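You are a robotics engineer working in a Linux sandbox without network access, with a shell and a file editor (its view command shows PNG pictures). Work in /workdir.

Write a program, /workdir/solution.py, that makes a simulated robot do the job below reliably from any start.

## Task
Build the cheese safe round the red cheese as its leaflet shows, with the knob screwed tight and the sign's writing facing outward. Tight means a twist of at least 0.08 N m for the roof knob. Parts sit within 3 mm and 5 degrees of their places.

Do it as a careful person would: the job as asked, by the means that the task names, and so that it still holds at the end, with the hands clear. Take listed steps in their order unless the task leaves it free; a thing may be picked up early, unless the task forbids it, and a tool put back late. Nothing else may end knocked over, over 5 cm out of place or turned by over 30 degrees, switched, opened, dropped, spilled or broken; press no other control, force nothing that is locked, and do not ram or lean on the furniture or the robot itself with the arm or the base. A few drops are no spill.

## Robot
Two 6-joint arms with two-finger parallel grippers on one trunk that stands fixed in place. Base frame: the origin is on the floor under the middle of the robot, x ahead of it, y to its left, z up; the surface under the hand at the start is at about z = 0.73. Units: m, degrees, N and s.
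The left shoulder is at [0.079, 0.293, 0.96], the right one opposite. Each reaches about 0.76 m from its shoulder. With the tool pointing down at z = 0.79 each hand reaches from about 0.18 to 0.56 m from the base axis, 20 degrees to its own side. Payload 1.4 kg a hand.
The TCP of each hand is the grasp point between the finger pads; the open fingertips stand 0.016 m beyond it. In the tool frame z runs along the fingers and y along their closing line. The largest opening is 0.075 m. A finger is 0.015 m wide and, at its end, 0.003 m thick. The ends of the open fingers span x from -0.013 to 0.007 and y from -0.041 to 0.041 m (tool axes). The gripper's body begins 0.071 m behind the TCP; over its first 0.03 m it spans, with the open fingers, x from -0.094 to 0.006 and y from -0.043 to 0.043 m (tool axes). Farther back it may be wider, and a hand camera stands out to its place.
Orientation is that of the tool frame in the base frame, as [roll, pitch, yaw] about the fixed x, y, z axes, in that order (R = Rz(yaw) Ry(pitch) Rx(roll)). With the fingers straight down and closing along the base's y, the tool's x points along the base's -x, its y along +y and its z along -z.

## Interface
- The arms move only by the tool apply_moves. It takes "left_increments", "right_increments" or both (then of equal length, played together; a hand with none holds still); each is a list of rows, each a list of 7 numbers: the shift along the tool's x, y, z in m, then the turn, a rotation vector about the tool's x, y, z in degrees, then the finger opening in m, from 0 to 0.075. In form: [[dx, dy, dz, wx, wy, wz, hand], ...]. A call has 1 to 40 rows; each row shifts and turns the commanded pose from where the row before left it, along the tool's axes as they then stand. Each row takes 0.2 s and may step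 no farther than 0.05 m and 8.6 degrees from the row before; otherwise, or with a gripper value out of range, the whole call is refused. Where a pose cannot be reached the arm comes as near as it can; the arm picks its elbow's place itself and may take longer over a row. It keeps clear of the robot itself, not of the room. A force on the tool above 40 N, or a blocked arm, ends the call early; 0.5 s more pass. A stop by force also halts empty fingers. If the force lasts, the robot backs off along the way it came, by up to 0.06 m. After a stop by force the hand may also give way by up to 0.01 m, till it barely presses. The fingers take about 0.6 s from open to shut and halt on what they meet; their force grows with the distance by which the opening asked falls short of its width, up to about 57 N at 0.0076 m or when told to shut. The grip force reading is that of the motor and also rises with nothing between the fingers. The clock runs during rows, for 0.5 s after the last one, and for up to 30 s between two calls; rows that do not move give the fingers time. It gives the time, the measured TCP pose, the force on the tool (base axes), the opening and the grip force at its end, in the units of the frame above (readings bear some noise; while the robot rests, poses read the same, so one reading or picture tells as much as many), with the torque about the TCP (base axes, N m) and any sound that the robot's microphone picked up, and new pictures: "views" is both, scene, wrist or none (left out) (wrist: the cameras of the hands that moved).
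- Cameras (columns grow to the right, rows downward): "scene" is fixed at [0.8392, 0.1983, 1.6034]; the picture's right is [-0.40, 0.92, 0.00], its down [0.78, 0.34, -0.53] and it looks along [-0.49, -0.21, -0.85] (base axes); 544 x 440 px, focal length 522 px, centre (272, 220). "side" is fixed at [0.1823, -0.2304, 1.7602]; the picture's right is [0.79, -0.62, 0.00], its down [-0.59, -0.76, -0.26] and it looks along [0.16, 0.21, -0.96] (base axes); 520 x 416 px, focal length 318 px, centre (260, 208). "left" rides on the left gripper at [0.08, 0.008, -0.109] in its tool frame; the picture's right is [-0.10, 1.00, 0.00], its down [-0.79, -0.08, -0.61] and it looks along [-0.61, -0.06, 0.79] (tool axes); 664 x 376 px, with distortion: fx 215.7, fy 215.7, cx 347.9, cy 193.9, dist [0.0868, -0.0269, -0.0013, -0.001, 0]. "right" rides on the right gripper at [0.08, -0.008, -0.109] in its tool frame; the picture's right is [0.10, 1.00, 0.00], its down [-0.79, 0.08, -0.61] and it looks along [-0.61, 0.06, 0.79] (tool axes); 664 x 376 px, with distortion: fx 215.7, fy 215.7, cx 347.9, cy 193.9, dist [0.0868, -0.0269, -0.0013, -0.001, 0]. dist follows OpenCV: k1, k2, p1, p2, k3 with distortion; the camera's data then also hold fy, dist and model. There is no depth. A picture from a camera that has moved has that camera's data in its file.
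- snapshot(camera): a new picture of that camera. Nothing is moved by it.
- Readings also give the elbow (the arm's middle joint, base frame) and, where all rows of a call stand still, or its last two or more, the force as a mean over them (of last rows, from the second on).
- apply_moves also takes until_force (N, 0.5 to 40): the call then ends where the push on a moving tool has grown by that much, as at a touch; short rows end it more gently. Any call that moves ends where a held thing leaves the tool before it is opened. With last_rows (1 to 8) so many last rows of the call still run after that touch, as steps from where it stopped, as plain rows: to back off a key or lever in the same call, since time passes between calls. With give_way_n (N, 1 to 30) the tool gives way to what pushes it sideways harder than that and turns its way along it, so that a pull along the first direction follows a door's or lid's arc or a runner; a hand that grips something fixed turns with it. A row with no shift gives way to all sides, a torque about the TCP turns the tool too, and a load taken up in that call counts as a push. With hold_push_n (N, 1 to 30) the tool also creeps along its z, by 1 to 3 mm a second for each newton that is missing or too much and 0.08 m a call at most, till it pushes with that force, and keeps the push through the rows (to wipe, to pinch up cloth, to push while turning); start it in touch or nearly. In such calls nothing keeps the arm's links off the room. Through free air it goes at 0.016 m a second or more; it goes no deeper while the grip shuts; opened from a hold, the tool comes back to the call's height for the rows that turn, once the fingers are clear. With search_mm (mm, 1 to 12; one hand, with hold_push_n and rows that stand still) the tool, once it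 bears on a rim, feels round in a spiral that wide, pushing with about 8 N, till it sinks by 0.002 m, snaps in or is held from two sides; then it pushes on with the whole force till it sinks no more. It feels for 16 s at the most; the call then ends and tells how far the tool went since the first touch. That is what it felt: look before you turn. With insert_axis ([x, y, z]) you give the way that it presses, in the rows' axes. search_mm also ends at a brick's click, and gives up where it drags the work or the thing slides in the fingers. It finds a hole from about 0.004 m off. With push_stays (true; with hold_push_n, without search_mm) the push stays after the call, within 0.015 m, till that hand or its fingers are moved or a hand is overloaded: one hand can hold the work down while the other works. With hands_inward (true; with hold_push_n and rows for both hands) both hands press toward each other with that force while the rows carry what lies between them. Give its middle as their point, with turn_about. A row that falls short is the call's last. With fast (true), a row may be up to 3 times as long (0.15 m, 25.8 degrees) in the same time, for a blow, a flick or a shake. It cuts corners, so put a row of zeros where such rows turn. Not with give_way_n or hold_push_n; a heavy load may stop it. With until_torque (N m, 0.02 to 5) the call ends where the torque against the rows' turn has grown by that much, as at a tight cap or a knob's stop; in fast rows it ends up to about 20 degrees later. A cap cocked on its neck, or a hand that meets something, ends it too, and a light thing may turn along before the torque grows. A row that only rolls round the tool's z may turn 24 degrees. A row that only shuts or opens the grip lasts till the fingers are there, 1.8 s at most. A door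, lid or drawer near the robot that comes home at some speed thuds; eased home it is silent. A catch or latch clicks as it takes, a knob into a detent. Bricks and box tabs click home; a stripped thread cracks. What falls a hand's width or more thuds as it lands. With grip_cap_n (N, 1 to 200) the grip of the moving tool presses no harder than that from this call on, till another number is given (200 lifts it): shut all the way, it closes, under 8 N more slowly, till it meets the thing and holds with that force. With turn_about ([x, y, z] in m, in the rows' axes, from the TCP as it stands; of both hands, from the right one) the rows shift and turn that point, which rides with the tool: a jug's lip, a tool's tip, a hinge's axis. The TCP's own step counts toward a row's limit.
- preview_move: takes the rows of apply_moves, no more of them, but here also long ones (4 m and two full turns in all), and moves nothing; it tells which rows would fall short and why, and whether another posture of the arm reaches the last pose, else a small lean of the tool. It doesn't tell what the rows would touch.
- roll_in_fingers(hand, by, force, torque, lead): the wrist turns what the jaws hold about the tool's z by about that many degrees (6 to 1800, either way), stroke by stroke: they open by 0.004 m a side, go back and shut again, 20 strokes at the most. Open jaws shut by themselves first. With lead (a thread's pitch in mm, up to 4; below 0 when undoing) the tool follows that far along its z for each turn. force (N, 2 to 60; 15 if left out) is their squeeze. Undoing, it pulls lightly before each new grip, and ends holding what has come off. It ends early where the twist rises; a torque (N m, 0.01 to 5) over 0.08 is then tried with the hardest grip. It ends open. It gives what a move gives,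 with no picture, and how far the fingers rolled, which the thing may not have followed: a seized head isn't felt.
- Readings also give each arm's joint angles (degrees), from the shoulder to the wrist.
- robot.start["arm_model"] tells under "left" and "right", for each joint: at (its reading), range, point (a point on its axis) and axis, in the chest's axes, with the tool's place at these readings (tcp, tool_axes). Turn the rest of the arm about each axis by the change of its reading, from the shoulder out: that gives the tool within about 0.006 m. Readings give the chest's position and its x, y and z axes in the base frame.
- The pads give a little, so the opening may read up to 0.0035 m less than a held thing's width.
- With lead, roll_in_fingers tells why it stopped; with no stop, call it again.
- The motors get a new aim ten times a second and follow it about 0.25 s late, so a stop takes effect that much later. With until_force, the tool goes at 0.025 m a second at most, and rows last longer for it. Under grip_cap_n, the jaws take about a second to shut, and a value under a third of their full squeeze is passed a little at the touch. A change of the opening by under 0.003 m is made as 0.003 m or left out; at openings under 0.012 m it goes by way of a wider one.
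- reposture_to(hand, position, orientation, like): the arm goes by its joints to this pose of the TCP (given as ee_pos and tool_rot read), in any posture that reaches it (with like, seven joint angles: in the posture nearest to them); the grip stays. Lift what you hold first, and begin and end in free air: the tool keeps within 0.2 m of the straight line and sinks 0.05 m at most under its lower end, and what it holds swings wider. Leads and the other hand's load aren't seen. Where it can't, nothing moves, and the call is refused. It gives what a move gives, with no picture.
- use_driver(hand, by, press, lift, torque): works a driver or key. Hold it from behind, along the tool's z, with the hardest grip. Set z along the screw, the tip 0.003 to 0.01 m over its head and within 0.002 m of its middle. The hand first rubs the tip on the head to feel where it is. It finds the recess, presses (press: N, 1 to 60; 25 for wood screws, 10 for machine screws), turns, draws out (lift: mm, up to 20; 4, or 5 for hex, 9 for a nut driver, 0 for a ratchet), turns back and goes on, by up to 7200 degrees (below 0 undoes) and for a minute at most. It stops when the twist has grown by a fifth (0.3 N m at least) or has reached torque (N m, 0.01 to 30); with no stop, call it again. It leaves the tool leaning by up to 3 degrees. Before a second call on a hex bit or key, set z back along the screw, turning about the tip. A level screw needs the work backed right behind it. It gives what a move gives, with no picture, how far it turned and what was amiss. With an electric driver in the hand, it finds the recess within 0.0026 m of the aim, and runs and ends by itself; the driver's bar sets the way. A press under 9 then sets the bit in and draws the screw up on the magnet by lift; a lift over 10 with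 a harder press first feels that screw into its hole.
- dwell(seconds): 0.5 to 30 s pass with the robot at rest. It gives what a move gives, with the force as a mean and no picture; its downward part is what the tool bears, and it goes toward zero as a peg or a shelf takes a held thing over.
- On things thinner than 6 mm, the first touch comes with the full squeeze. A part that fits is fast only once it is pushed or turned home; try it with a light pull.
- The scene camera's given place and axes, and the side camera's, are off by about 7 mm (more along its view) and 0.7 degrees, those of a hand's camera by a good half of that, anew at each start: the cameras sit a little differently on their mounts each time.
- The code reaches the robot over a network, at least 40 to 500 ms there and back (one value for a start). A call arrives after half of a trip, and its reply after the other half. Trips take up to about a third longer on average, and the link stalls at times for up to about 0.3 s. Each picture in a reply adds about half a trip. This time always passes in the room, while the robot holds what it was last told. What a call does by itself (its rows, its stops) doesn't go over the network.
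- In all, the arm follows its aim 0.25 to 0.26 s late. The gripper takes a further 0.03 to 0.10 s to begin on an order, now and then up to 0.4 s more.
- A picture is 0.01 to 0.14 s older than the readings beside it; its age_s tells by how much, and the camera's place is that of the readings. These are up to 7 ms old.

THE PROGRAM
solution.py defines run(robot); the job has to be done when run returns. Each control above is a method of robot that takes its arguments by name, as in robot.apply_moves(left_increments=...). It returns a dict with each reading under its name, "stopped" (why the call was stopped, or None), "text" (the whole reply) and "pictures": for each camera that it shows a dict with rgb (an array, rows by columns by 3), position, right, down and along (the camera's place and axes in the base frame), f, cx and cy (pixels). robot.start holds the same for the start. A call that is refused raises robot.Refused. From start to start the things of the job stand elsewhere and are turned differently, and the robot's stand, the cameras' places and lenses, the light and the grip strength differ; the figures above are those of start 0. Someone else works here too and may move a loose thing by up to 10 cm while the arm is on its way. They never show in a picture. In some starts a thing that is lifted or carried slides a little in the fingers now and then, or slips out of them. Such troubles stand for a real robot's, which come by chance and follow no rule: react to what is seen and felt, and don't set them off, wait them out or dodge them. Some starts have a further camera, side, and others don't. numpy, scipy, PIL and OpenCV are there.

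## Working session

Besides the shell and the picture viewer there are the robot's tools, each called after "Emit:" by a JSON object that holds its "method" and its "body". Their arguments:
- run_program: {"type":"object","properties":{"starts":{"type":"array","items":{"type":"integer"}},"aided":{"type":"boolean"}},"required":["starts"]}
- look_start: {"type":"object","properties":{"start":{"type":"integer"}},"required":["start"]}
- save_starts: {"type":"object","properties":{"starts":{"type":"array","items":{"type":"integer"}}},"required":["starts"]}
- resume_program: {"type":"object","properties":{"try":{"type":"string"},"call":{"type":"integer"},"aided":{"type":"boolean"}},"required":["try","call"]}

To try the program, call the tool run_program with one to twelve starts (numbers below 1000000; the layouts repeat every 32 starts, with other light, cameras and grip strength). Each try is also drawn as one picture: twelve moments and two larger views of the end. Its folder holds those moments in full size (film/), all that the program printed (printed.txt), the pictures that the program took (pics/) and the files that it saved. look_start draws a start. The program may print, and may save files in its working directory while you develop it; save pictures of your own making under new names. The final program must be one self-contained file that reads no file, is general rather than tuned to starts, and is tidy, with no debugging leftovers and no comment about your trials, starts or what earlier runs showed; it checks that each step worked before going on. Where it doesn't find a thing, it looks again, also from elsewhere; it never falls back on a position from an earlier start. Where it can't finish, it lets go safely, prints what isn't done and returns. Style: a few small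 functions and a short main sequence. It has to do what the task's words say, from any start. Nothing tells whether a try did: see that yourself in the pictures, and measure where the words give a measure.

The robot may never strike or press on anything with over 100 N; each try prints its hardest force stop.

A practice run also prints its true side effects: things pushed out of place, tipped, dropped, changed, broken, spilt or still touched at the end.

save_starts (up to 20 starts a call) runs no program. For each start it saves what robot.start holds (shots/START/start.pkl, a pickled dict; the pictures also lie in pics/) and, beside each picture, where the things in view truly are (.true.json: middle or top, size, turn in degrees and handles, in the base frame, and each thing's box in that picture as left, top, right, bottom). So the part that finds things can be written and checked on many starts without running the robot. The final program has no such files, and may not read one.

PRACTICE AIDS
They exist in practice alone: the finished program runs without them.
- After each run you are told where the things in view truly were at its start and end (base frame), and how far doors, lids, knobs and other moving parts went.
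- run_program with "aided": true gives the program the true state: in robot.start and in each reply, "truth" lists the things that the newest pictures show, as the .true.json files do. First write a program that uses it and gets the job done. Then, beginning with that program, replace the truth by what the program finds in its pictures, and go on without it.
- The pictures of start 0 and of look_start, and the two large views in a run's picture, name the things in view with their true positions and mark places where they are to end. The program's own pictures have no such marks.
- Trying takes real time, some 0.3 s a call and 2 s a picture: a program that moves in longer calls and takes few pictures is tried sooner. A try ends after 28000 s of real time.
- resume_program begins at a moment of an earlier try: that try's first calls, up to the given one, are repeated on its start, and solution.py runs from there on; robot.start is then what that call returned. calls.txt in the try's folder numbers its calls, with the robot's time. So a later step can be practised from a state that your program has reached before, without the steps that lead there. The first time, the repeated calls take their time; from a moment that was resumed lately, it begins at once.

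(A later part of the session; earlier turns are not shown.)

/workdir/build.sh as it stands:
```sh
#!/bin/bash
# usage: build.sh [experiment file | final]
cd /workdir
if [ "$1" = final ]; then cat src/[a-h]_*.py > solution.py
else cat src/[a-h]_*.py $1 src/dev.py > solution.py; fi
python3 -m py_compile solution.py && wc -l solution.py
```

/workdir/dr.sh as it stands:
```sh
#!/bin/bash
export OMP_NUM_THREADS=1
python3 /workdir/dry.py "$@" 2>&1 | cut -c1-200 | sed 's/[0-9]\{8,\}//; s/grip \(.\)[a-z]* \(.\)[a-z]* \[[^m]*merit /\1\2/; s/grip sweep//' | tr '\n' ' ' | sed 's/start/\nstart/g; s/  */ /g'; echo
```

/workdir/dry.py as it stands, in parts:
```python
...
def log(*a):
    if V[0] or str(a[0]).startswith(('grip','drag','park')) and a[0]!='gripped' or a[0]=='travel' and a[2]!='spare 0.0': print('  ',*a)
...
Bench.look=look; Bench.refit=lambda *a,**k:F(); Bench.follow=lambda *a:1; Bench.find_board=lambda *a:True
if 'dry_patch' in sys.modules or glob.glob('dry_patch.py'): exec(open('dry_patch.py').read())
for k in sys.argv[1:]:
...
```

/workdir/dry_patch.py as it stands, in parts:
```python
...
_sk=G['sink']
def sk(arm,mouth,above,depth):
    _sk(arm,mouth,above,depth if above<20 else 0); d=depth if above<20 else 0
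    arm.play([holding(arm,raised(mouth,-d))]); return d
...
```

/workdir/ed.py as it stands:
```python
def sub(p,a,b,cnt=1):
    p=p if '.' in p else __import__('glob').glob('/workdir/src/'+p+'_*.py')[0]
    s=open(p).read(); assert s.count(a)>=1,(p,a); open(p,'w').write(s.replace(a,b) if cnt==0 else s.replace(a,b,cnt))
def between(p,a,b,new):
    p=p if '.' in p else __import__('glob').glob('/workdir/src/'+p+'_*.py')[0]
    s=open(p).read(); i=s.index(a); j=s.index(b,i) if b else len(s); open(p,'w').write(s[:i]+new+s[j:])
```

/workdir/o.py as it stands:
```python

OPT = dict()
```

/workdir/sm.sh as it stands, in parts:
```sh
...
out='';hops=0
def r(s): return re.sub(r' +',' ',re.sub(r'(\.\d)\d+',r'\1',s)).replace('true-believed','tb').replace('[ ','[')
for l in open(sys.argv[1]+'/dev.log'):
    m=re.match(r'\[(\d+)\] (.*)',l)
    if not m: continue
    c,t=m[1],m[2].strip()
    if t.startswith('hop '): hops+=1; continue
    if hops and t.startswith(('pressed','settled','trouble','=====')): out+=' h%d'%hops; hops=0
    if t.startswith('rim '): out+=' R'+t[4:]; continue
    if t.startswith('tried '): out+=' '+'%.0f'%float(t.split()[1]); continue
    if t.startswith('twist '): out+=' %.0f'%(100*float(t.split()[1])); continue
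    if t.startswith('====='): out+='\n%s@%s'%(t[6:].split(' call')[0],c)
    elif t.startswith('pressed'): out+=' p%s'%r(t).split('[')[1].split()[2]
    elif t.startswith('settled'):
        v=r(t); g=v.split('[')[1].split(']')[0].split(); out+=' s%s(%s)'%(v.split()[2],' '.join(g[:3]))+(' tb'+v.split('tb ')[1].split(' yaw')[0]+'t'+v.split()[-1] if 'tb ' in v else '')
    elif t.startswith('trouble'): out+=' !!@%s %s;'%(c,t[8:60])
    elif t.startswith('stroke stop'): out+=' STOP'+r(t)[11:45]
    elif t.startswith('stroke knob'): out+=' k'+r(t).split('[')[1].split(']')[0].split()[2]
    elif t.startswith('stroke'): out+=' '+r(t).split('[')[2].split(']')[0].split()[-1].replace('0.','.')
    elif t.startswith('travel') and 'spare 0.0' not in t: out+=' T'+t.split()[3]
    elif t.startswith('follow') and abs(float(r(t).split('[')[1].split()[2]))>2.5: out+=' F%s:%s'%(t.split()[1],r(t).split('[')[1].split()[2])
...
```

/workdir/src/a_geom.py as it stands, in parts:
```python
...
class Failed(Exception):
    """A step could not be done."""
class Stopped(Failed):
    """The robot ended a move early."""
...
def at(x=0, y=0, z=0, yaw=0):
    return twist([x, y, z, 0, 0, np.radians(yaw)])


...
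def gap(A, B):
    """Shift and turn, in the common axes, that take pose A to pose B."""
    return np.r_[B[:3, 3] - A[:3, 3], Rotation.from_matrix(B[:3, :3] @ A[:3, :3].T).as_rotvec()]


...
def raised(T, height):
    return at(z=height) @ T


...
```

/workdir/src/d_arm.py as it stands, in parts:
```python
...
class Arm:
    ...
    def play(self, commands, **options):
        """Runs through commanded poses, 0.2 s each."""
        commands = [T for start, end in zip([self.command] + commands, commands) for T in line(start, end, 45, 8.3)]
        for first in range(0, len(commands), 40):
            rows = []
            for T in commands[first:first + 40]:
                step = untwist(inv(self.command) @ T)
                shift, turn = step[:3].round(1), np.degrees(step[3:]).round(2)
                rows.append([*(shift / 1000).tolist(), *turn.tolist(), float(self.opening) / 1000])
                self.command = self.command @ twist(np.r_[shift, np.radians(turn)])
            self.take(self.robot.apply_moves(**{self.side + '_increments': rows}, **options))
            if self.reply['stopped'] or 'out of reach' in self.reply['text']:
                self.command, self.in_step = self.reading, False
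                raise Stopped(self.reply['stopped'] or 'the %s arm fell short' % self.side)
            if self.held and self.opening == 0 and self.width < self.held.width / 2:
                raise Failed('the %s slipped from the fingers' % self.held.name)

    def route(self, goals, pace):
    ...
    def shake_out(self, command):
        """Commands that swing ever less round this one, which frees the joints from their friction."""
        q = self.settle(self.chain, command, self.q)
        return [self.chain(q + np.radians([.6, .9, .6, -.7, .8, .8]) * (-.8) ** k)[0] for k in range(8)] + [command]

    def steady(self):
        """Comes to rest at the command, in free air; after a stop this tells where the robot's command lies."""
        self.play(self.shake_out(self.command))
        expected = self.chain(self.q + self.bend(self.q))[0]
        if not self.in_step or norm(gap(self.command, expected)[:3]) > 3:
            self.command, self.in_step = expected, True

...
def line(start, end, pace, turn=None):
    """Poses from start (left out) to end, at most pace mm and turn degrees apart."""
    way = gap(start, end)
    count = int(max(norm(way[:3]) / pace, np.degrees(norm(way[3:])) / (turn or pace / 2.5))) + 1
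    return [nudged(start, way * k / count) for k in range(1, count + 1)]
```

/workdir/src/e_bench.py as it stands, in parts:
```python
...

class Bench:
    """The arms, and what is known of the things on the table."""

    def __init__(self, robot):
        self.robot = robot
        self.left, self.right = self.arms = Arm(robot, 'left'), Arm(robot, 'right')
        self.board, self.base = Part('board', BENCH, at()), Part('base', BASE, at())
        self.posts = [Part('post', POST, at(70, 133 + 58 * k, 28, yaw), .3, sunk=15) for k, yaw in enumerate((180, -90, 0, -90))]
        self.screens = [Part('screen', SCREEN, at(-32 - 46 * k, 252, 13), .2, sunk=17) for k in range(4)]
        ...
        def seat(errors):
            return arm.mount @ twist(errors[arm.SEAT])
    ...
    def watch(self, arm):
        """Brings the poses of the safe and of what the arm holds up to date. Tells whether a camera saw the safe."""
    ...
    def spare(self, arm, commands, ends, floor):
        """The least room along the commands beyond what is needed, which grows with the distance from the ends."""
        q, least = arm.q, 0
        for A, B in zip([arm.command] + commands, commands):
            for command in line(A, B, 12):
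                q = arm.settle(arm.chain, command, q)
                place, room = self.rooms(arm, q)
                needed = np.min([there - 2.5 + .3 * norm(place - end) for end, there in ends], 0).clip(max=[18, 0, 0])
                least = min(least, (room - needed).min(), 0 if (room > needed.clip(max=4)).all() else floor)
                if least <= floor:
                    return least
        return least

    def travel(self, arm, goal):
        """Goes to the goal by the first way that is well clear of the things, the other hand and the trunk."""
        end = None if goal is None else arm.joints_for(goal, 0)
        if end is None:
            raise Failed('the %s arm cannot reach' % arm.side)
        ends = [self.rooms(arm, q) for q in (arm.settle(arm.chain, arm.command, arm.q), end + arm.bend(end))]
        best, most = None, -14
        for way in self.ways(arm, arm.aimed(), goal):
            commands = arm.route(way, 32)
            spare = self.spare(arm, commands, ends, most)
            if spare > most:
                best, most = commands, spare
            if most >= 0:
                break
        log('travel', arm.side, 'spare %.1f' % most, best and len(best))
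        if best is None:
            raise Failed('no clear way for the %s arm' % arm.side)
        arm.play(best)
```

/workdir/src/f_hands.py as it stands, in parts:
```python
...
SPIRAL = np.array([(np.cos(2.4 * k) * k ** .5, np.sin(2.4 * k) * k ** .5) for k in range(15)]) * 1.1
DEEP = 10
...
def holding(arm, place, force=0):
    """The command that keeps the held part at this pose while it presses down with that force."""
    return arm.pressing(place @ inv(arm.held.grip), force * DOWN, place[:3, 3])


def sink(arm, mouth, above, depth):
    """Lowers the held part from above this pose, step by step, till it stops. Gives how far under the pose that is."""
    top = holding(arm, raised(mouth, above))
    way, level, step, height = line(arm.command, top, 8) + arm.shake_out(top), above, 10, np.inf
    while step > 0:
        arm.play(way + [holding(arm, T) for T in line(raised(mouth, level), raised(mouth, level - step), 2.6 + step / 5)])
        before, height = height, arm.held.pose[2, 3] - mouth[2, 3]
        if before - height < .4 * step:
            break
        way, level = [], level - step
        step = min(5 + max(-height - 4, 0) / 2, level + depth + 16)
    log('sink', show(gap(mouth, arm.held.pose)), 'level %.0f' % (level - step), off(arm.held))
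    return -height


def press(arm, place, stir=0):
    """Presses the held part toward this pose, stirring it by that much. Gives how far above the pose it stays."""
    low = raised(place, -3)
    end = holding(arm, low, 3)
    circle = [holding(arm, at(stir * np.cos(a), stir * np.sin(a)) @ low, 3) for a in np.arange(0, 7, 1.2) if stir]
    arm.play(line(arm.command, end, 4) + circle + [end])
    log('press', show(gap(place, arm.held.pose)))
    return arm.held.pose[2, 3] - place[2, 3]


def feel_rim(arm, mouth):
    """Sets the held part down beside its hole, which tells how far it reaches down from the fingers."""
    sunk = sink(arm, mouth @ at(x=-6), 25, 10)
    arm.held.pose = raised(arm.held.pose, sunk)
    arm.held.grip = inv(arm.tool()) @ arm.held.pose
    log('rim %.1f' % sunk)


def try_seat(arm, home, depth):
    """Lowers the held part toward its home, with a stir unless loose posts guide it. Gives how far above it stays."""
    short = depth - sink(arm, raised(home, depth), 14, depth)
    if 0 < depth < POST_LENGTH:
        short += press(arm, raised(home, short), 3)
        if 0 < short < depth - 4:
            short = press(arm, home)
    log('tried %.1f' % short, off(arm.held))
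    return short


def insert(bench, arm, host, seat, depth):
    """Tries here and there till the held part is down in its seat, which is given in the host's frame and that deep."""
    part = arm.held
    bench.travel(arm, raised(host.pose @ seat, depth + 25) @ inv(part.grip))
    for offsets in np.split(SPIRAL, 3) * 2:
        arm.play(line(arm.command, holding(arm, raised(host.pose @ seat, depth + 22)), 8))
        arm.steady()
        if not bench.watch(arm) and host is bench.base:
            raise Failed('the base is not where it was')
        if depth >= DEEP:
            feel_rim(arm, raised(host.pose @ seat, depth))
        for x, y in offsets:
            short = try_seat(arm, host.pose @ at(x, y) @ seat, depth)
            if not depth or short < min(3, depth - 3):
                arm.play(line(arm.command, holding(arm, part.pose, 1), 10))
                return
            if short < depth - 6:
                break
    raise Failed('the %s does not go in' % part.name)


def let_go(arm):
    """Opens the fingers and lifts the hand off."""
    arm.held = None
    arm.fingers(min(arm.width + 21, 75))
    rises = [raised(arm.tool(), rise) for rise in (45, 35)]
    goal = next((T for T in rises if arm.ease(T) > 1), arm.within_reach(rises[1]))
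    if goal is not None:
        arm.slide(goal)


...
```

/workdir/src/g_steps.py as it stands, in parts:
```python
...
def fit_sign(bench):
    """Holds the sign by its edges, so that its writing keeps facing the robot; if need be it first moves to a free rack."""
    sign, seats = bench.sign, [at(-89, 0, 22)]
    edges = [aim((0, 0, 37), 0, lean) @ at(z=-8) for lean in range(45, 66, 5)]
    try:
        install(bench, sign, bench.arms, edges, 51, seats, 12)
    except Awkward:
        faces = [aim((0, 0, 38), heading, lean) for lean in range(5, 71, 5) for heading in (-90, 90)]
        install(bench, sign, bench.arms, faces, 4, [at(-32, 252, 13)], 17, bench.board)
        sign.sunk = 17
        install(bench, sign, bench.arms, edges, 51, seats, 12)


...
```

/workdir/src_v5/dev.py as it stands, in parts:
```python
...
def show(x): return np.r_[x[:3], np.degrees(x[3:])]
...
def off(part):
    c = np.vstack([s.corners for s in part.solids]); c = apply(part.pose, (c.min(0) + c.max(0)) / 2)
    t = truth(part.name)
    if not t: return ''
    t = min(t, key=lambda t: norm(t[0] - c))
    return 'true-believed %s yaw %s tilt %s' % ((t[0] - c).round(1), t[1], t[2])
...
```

View /workdir/runs/026_start24/film.png

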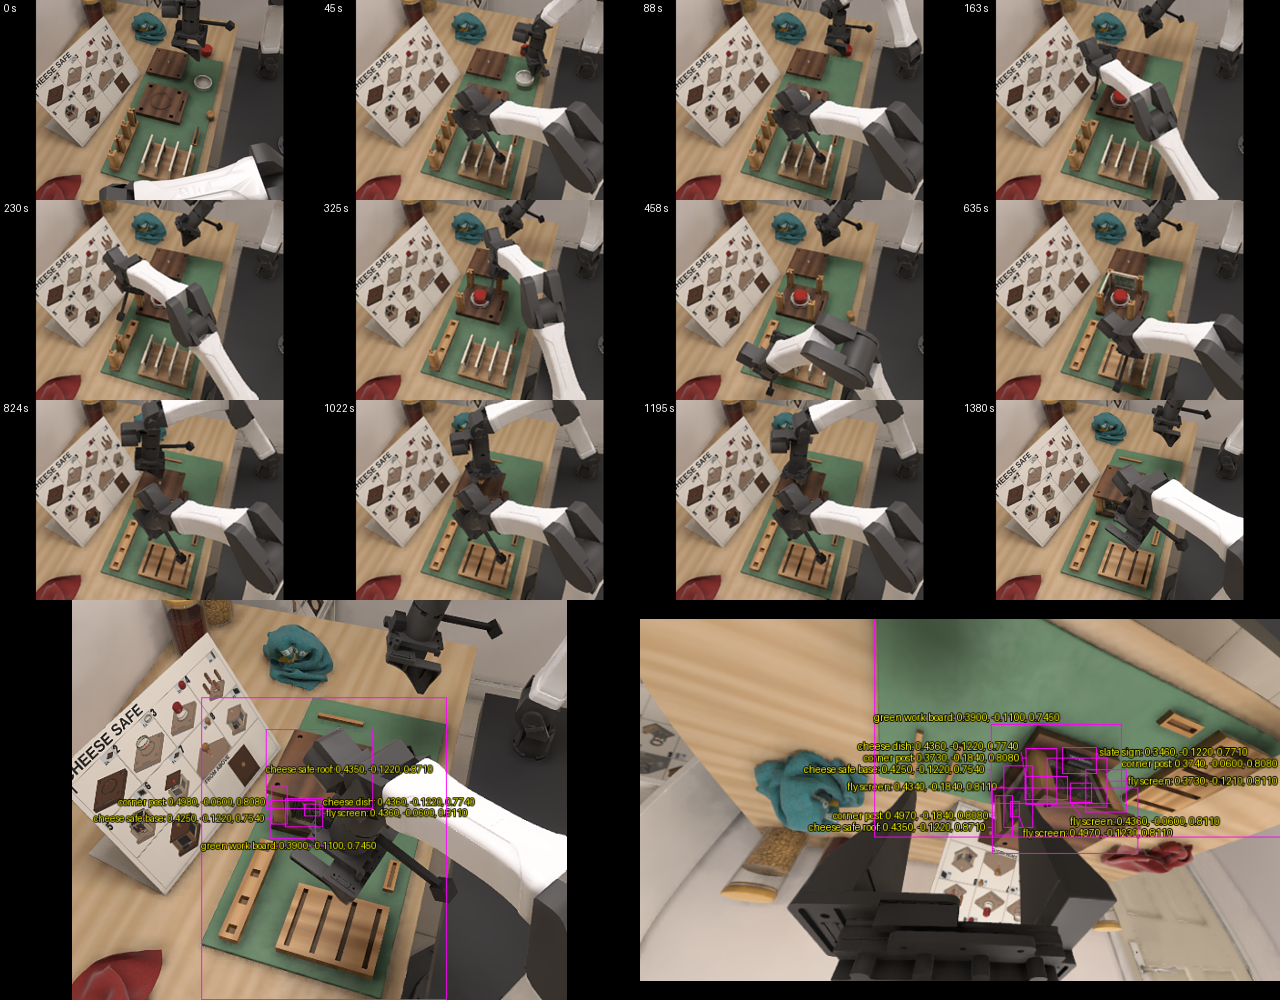

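```bash
cd /workdir && f(){ awk "/===== $2/{p=1;next} p&&/=====/{exit} p" runs/026_start$1/dev.log | grep "${3:-sink\|press \|rim \|follow\|!!}" | sed 's/  */ /g; s/\(\.[0-9]\)[0-9]*/\1/g; s/true-believed/tb/; s/ 0\.[0-9]\/[0-9]*//g' | cut -c1-${4:-120}; }; echo 21 post1; f 21 "post 1"; echo 21 post2; f 21 "post 2"; echo 24 post4; f 24 "post 4"; echo 24 post1; f 24 "post 1" "rows\|sink" 150 | tail -16; echo 16 post1; f 16 "post 1" "rows\|!!" 150 | head -14
```

```text
21 post1
[81] follow 27 post m 0.8 [ 0.1 -0.0 0.3 -0.1 -0.0 0.1] tb [-0.6 0.2 0.5] yaw -180.0 tilt 1
[86] follow 28 post m 0.8 [ 0.1 -0.3 -0.2 -0.1 -0.0 0.0] tb [-0.2 0.3 0. ] yaw 90.0 tilt 0
[91] sink [ 1.4 -0.1 0.6 -0.1 -0.2 -0.1] level -5 tb [-0.8 0.6 0.1] yaw 89.0 tilt 0
[91] rim -0.7
[95] sink [ 2.8 -1.9 -1.3 -0.3 -0.6 -0.0] level -11 tb [0. 1.3 2.1] yaw 89.0 tilt 1
[96] press [ 2.3 -2.2 -0.0 -0.2 -0.4 -0.1]
[100] sink [ 1.8 -1.7 -1.2 -0.2 -0.4 -0.1] level -11 tb [0.6 2.4 2. ] yaw 89.0 tilt 1
[101] press [ 1.6 -1.3 -0.2 -0.0 -0.1 -0.0]
[104] sink [ 1.7 -2.2 -0.6 -0.2 -0.5 -0.2] level -6 tb [0.9 3.2 1.4] yaw 89.0 tilt 1
[105] press [ 2.5 -0.4 -0.2 -0.1 -0.4 -0.1]
[109] sink [ 1.7 -2.2 -1.4 -0.3 -0.4 -0.1] level -11 tb [0.8 2.1 2.2] yaw 89.0 tilt 1
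[110] press [ 1.7 -1.5 -0.1 -0.1 -0.2 -0.1]
[117] sink [ 2.0 -1.7 -16.2 -0.1 -0.4 0.0] level -31 tb [-0.2 1.6 2. ] yaw 89.0 tilt 1
[118] press [ 1.5 -1.4 -0.0 -0.1 -0.1 -0.1]
21 post2
[132] follow 34 post m 0.6 [ 0.7 -0.1 0.1 0.1 -0.1 0.0] tb [-0.3 0.7 0.8] yaw -90.0 tilt 0
[137] follow 35 post m 0.5 [ 0.2 0.2 0.4 -0.2 -0.1 -0.2] tb [-0.6 0.8 0.6] yaw 179.0 tilt 0
[142] sink [ 0.4 -1.1 0.2 -0.0 -0.1 -0.0] level -5 tb [0.1 1.9 0.5] yaw 180.0 tilt 0
[142] rim -0.3
[146] sink [ 2.4 -1.7 -0.0 -0.3 -0.6 -0.2] level -11 tb [0.5 0.2 0.8] yaw 180.0 tilt 1
[147] press [ 2.1 -1.8 -0.4 -0.2 -0.2 -0.1]
[151] sink [ 2.2 -2.0 -0.8 -0.2 -0.3 -0.1] level -11 tb [0.3 0.9 1.6] yaw 180.0 tilt 0
[152] press [ 1.9 -2.7 0.3 -0.2 -0.3 -0.2]
[155] sink [ 0.0 -1.3 -0.6 -0.0 0.1 -0.2] level -6 tb [0.1 1.6 1.4] yaw 180.0 tilt 0
[156] press [ 0.1 -1.2 -0.0 -0.1 -0.0 0.0]
[159] sink [ 0.5 -0.8 -0.3 -0.1 -0.1 -0.1] level -6 tb [0.8 1. 1.1] yaw 180.0 tilt 0
[160] press [ 0.3 -1.0 -0.3 -0.1 0.0 -0.1]
[166] sink [ 1.9 -0.7 -15.5 -0.1 -0.5 -0.1] level -28 tb [0.1 0.7 1.3] yaw 180.0 tilt 0
[167] press [ 1.8 -0.3 -0.3 -0. -0.1 -0.1]
24 post4
[170] follow 49 post m 0.5 [-0.1 -1.1 -2.5 -0.8 -0.1 -0.1] tb [-0.6 0.4 3.3] yaw -91.0 tilt 1
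[175] follow 50 post m 0.6 [-0.0 -0.1 -0.0 -0.0 0.0 -0.0] tb [0.4 1.7 4.4] yaw -91.0 tilt 1
[182] sink [ 0.8 -0.7 -4.0 -0.3 -0.0 -0.0] level -15 tb [0.9 1.7 4.8] yaw -91.0 tilt 1
[182] rim 4.1
[185] sink [ 1.1 0. 0.9 -0.3 -0.0 0.0] level -6 tb [-0.4 1. -0.2] yaw -91.0 tilt 1
[186] press [ 0.2 -0.7 -0.6 -0.1 0.0 0.0]
[189] sink [ 0.5 -0.2 0.2 -0.1 -0.0 0.1] level -6 tb [1. 1.6 0.5] yaw -90.0 tilt 1
[190] press [ 0.3 -0.3 -0.2 -0.1 -0.0 0.2]
[193] sink [ 0.8 -0.4 0.2 -0.2 -0.1 -0.0] level -6 tb [0.9 2. 0.5] yaw -91.0 tilt 1
[194] press [ 0.8 -0.6 -0.2 -0.1 0.0 0.0]
[196] sink [ 1.6 -1.3 2.2 -0.3 -0.2 0.0] level -1 tb [1.1 1.7 0.5] yaw -91.0 tilt 1
[197] press [ 0.0 -1.7 -1.7 -0.1 -0.1 -0.2]
[203] sink [ 1.4 -1.5 -15.1 -0.4 -0.1 -0. ] level -27 tb [0.5 1.8 0.9] yaw -91.0 tilt 1
[204] press [ 0.5 -1.9 0.1 -0.2 0.0 0.0]
[205] press [ 0.6 -1.8 0.2 -0.3 0.0 0.0]
24 post1
[76] left 1 rows tool [ 62.0 -62.4 148.7 ] lag [-0.2 0.7 1.9] F [ 0.6 -0.9 0.6] w 23.1 t 163.9
[77] left 9 rows tool [ 62.1 -61.1 143.0] lag [-0.3 2. -3.7] F [ 0.1 0. -0.1] w 23.1 t 166.8
[80] left 14 rows tool [ 61.5 -68.0 135.8] lag [-0.4 1.2 -3.7] F [ 2.5 -1.9 -0.3] w 23.1 t 173.0
[81] left 2 rows tool [ 60.1 -68.3 129.8 ] lag [-1.9 1.0 -4.8] F [-4.5 4. -0.2] w 23.1 t 174.5
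[82] left 2 rows tool [ 61.6 -68.7 129.8] lag [-0.4 0.7 0.1] F [ 3.3 -3. -0.4] w 23.1 t 175.8
[82] sink [ 0.3 -0.5 7.9 -0.2 -0.1 -0.0] level 5 tb [ 1. -1. 0.8] yaw 90.0 tilt 0
[83] left 15 rows tool [ 60.2 -62.4 132.8 ] lag [-1.8 0.8 -3.8 ] F [-7.1 5.3 -0.8] w 23.1 t 179.8
[84] left 2 rows tool [ 62.8 -61.1 130.7] lag [ 0.7 2.2 -0.7] F [-9.2 7.1 1. ] w 23.1 t 181.3
[85] left 2 rows tool [ 61.5 -62.1 126.7] lag [-0.5 1.3 0.1] F [-7.4 6.4 -0.8] w 23.1 t 182.7
[86] left 2 rows tool [ 61.4 -62.6 122.2] lag [-0.7 0.8 0.7] F [-2.3 0.6 0.9] w 23.1 t 184.0
[87] left 2 rows tool [ 62.3 -62.2 121.0] lag [0.1 1.2 6.2] F [-5.8 4.4 2.5] w 23.1 t 185.3
[87] sink [ 1.0 0.1 -8.8 -0.1 -0.1 0.1] level -18 tb [ 0.3 -0.6 9.6] yaw 90.0 tilt 0
[88] left 13 rows tool [ 61.6 -60.7 106.8] lag [ 6.6 -6.5 12.8] F [ 4. -3.1 1.7] w 23.1 t 189.0
[89] left 1 rows tool [ 61.4 -61.1 107.1] lag [ 1.3 -2.4 6.5] F [-1. -0.1 -0.2] w 23.1 t 190.1
[90] left 3 rows tool [ 61.0 -61.6 107.2 ] lag [ 0.9 -2.9 6.6] F [-0.2 -0.4 0.4] w 44.1 t 192.3
[91] left 8 rows tool [ 58.6 -61.4 144.1] lag [-2.3 0.1 -8.0] F [-9.4 7.6 -1.3] w 44.1 t 195.1
16 post1
[73] right 3 rows tool [-102.4 -206.4 159.1] lag [ 1.5 -1.2 -0.9] F [ 4.2 -2.4 0.4] w 0.0 t 157.4
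[74] left 16 rows tool [ 70.6 131.8 149.5] lag [ 0.7 -1.2 8.1] F [ 1.2 -1.2 2. ] w 43.5 t 161.9
[76] left 6 rows tool [ 70.5 131.0 106.9] lag [ 0.6 -2.1 5.0] F [ 0.5 -0.5 1.6] w 43.5 t 164.8
[77] left 9 rows tool [ 70.1 133.5 102.3] lag [0.3 0.3 0.2] F [-0.5 -0.1 -0.6] w 43.5 t 167.4
[79] left 9 rows tool [ 68.3 132.9 99.1] lag [-1.2 0.1 -2.7] F [-1.7 0.5 -0.8] w 43.5 t 170.8
[80] left 3 rows {'grip_cap_n': 200} tool [ 68.9 132.7 99.7] lag [-0.7 -0.0 -2.0] F [ 2.4 -2.3 -0.1] w 23.0 t 172.4
[82] left 6 rows tool [ 66.9 134.5 127.4] lag [-2.4 1.5 -9.5] F [-0.7 1.1 -1.5] w 23.0 t 175.2
[84] left 20 rows tool [ -1.6 12.7 141.7] lag [ 0.8 2.2 -5.3] F [ 9.7 -5.5 0.9] w 23.0 t 181.9
[85] left 1 rows tool [ -3.0 13.0 136.2] lag [-0.3 2.6 -7.8] F [ 3.1 -1.5 -0.3] w 23.0 t 182.9
[86] left 9 rows tool [ -4.3 12.9 134.6] lag [-1.6 2.5 -9.5] F [ 4.3 -2.3 0.9] w 23.0 t 185.5
[89] !! apply_moves stopped in row 13 (left hand): the force on the tool passed its limit at 40 N (the readings are from after the stop); the commande
[89] !! stopped at [-13.2 11.5 123.9] F [-4.5 2.5 0.1]
[90] !! apply_moves None ['stops so far: 1, the hardest at 40 N']
[90] left 3 rows tool [-12.0 11.2 126.5] lag [ 1.2 -0.1 2.6] F [ 7.3 -4.7 1. ] w 23.0 t 192.1
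```

```bash
cd /workdir && python3 - <<'E'
from ed import *
between('f', "def sink(arm", "def press(arm", '''def sink(arm, mouth, above, below):
    """Lowers the held part from above this pose, step by step, till it stops. Gives how far under the pose that is."""
    aimed, height, step = raised(mouth, above), np.inf, 10
    top = holding(arm, aimed)
    way, drift = line(arm.command, top, 8) + arm.shake_out(top), np.zeros(2)
    while step > .1:
        start, aimed = aimed, at(*-drift, -step) @ aimed
        arm.play(way + [holding(arm, T) for T in line(start, aimed, 2.6 + step / 5)])
        miss, level = gap(mouth, arm.held.pose), aimed[2, 3] - mouth[2, 3]
        before, height = height, miss[2]
        log('   step', show(miss), 'level %.0f' % level)
        if before - height < .4 * step and height - level > 6:
            break
        way, drift = [], miss[:2].clip(-2.5, 2.5) * (height > 1.5)
        step = min(5 + max(-height - 4, 0) / 2, level + below)
    log('sink', show(miss), 'level %.0f' % level, off(arm.held))
    return -height


''')
sub('f', "25, 10)", "22, 26)")
sub('f', "14, depth)", "15, depth + 16 if depth else 7)")
between('f', "def insert(bench", "def let_go", '''def try_round(bench, arm, host, seat, depth, offsets):
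    """Looks, feels for the rim and tries these offsets from the seat. Tells whether the held part went home."""
    arm.play(line(arm.command, holding(arm, raised(host.pose @ seat, depth + 22)), 8))
    arm.steady()
    if not bench.watch(arm) and host is bench.base:
        raise Failed('the base is not where it was')
    if depth >= DEEP:
        feel_rim(arm, raised(host.pose @ seat, depth))
    for x, y in offsets:
        short = try_seat(arm, host.pose @ at(x, y) @ seat, depth)
        if not depth or short < min(3, depth - 3):
            arm.play(line(arm.command, holding(arm, arm.held.pose, 1), 10))
            return True
        if short < depth - 6:
            break
    return False


def insert(bench, arm, host, seat, depth):
    """Puts the held part down into its seat, which is given in the host's frame and that deep."""
    bench.travel(arm, raised(host.pose @ seat, depth + 23) @ inv(arm.held.grip))
    for offsets in np.split(SPIRAL, 3) * 2:
        with suppress(Stopped):
            if try_round(bench, arm, host, seat, depth, offsets):
                return
    raise Failed('the %s does not go in' % arm.held.name)


''')
sub('f', "depth + 25)\n    if plan", "depth + 23)\n    if plan")
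sub('g', "[at(-89, 0, 22)]", "[at(-89, 0, 18)]")
sub('g', "seats, 12)", "seats, 16)", 0)
sub('d', '''            if self.reply['stopped'] or 'out of reach' in self.reply['text']:
                self.command, self.in_step = self.reading, False
                raise Stopped(self.reply['stopped'] or 'the %s arm fell short' % self.side)
            if self.held and self.opening == 0 and self.width < self.held.width / 2:
                raise Failed('the %s slipped from the fingers' % self.held.name)
''', '''            stop = self.reply['stopped'] or 'out of reach' in self.reply['text'] and 'the %s arm fell short' % self.side
            if stop:
                self.command, self.in_step = self.reading, False
            if self.held and self.width < self.held.width / 2:
                raise Failed('the %s slipped from the fingers' % self.held.name)
            if stop:
                raise Stopped(stop)
''')
sub('e', '''                least = min(least, (room - needed)''', '''                if (room - needed).min() < least: WHY[0] = place, room, needed
                least = min(least, (room - needed)''')
sub('e', '''                best, most = commands, spare
''', '''                best, most = commands, spare; why = WHY[0]
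''')
sub('e', "best and len(best))", "best and len(best), best and most < 0 and why)")
sub('e', "class Bench:", "WHY = [0]\nclass Bench:")
sub('dry_patch.py', '''def sk(arm,mouth,above,depth):
    _sk(arm,mouth,above,depth if above<20 else 0); d=depth if above<20 else 0''', '''def sk(arm,mouth,above,below):
    _sk(arm,mouth,above,below if above<20 else 10); d=max(below-16,0) if above<20 else 0''')
E
./build.sh o.py;  for s in 16 24 5 21; do grep -h "sink\|press \|===== \(dish\|roof\|knob\|sign\)" runs/026_start$s/dev.log | awk '/=====/{n=$3; c=0; printf "\n%s", n; next} c++<2{printf " %s", $0}' | sed 's/  */ /g; s/\(\.[0-9]\)[0-9]*/\1/g; s/true-believed[^t]*tilt [0-9]*//' | cut -c1-150; done; FAST=dish,cheese,post,screen,roof ./dr.sh 2 13
```

```text
1484 solution.py

dish [29] sink [ 0.6 0.3 -6.3 0.1 -0.2 -0.1 ] level -17  [30] press [ 0.4 0.2 0.2 0.0 -0.2 0.1 ]
roof [470] sink [-0.1 0.2 -6.2 -0.0 -0.2 0.1] level -12  [471] press [ 0.2 0.2 -0.2 0.0 -0.2 -0.0]
knob [496] sink [ 0.4 2.3 -1.2 0.4 -0.6 0.2] level -11  [497] press [ 0.0 -0.8 -5.8 -0.6 0.0 0.1]
sign [691] sink [ 1.6 -4.4 -1.8 -0.6 -0.9 -0.1] level -15  [695] sink [ 2.5 -3.6 0.1 -0.7 -0.9 0.0] level -11 true-believed [ 0.8 2.2 -0.2] yaw -90.0 

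dish [33] sink [ 1.1 0.7 -5.4 0.1 -0.3 0.1] level -16  [34] press [ 0.5 0.4 -0.1 0.0 0.1 0.1]
roof [391] sink [ 0.5 0.9 -6.9 0.1 -0.3 0.1] level -17  [392] press [ 0.6 0.2 -0.1 0.2 -0.4 0.1]
knob [419] sink [ 0.9 0.4 -6.9 0.1 -0.5 0.0] level -17  [420] press [ 0.4 0.1 -0.6 0. -0.1 0.3 ]
sign [586] sink [ 1.7 -0.2 0.3 -0.2 -0.1 0.2] level -5  [592] sink [ 1.6 -0.8 -17.2 -0.1 -0.0 -0.1 ] level -29 true-believed [-0.6 -0.2 0.3] yaw -90.0

dish [30] sink [ 2.3 0.7 -6.8 0.2 -0.3 -0.0] level -17  [31] press [ 0.5 -0.3 -1.3 -0.0 0.1 -0.0]
roof [417] sink [ 0.5 0.7 -6.2 0.2 -0.2 -0.0] level -12  [418] press [ 0.1 1.0 -0.6 0.1 -0.2 0.0]
knob [443] sink [ 1.1 1.2 -1.6 -0.0 -0.6 -0.2] level -6  [444] press [-0.6 -0.2 -6.4 -0.4 0.2 0.1]
sign [613] sink [ 4.9 -5.2 -1.5 -1.0 -1.3 -0.0] level -10  [617] sink [ 0.5 -0.3 -1.8 0.1 -0.8 -0.1] level -11 true-believed [-0.8 -0.4 -0.2] yaw -92.

dish [29] sink [ 0.6 0.5 -5.0 0.1 -0.2 0.0] level -16  [30] press [ 0.1 0.4 -0.1 0.0 0.0 -0.0]
roof [431] sink [ 0.0 0.9 -6.0 0.1 -0.1 0.0] level -12  [432] press [ 0.4 0.5 -0.3 0.1 -0.2 0.0]
knob [457] sink [ 2.0 1.6 -0.8 0.5 -0.6 -0.1] level -11  [458] press [-0.3 -1. -6.2 -0.3 0.1 -0.2]
sign [626] sink [ 1.4 0.0 -0.8 -0.0 -0.3 -0.0] level -10  [632] sink [ 2.0 -0.8 -17.1 -0.1 -0.1 0.1] level -29 true-believed [-0. 0.8 0.1] yaw -90.0 t

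start 2 [535. -22. 730.] drag [-57.53 69.21 0. ] bl36 kl27 left 25 49 -112 sl30 sim 154 s, 24 pictures, cpu 9 s 
start 13 [485. -72. 730.] drag [-28.76 34.61 0. ] bl36 kl21 right 15 119 -49 grip sign sl25 sl29 sim 223 s, 31 pictures, cpu 14 s 
```

```bash
cd /workdir && python3 - <<'E'
from ed import *
sub('f', "at(x=-6)", "at(x=-7)")
E
./build.sh o.py
```

```text
1484 solution.py
```

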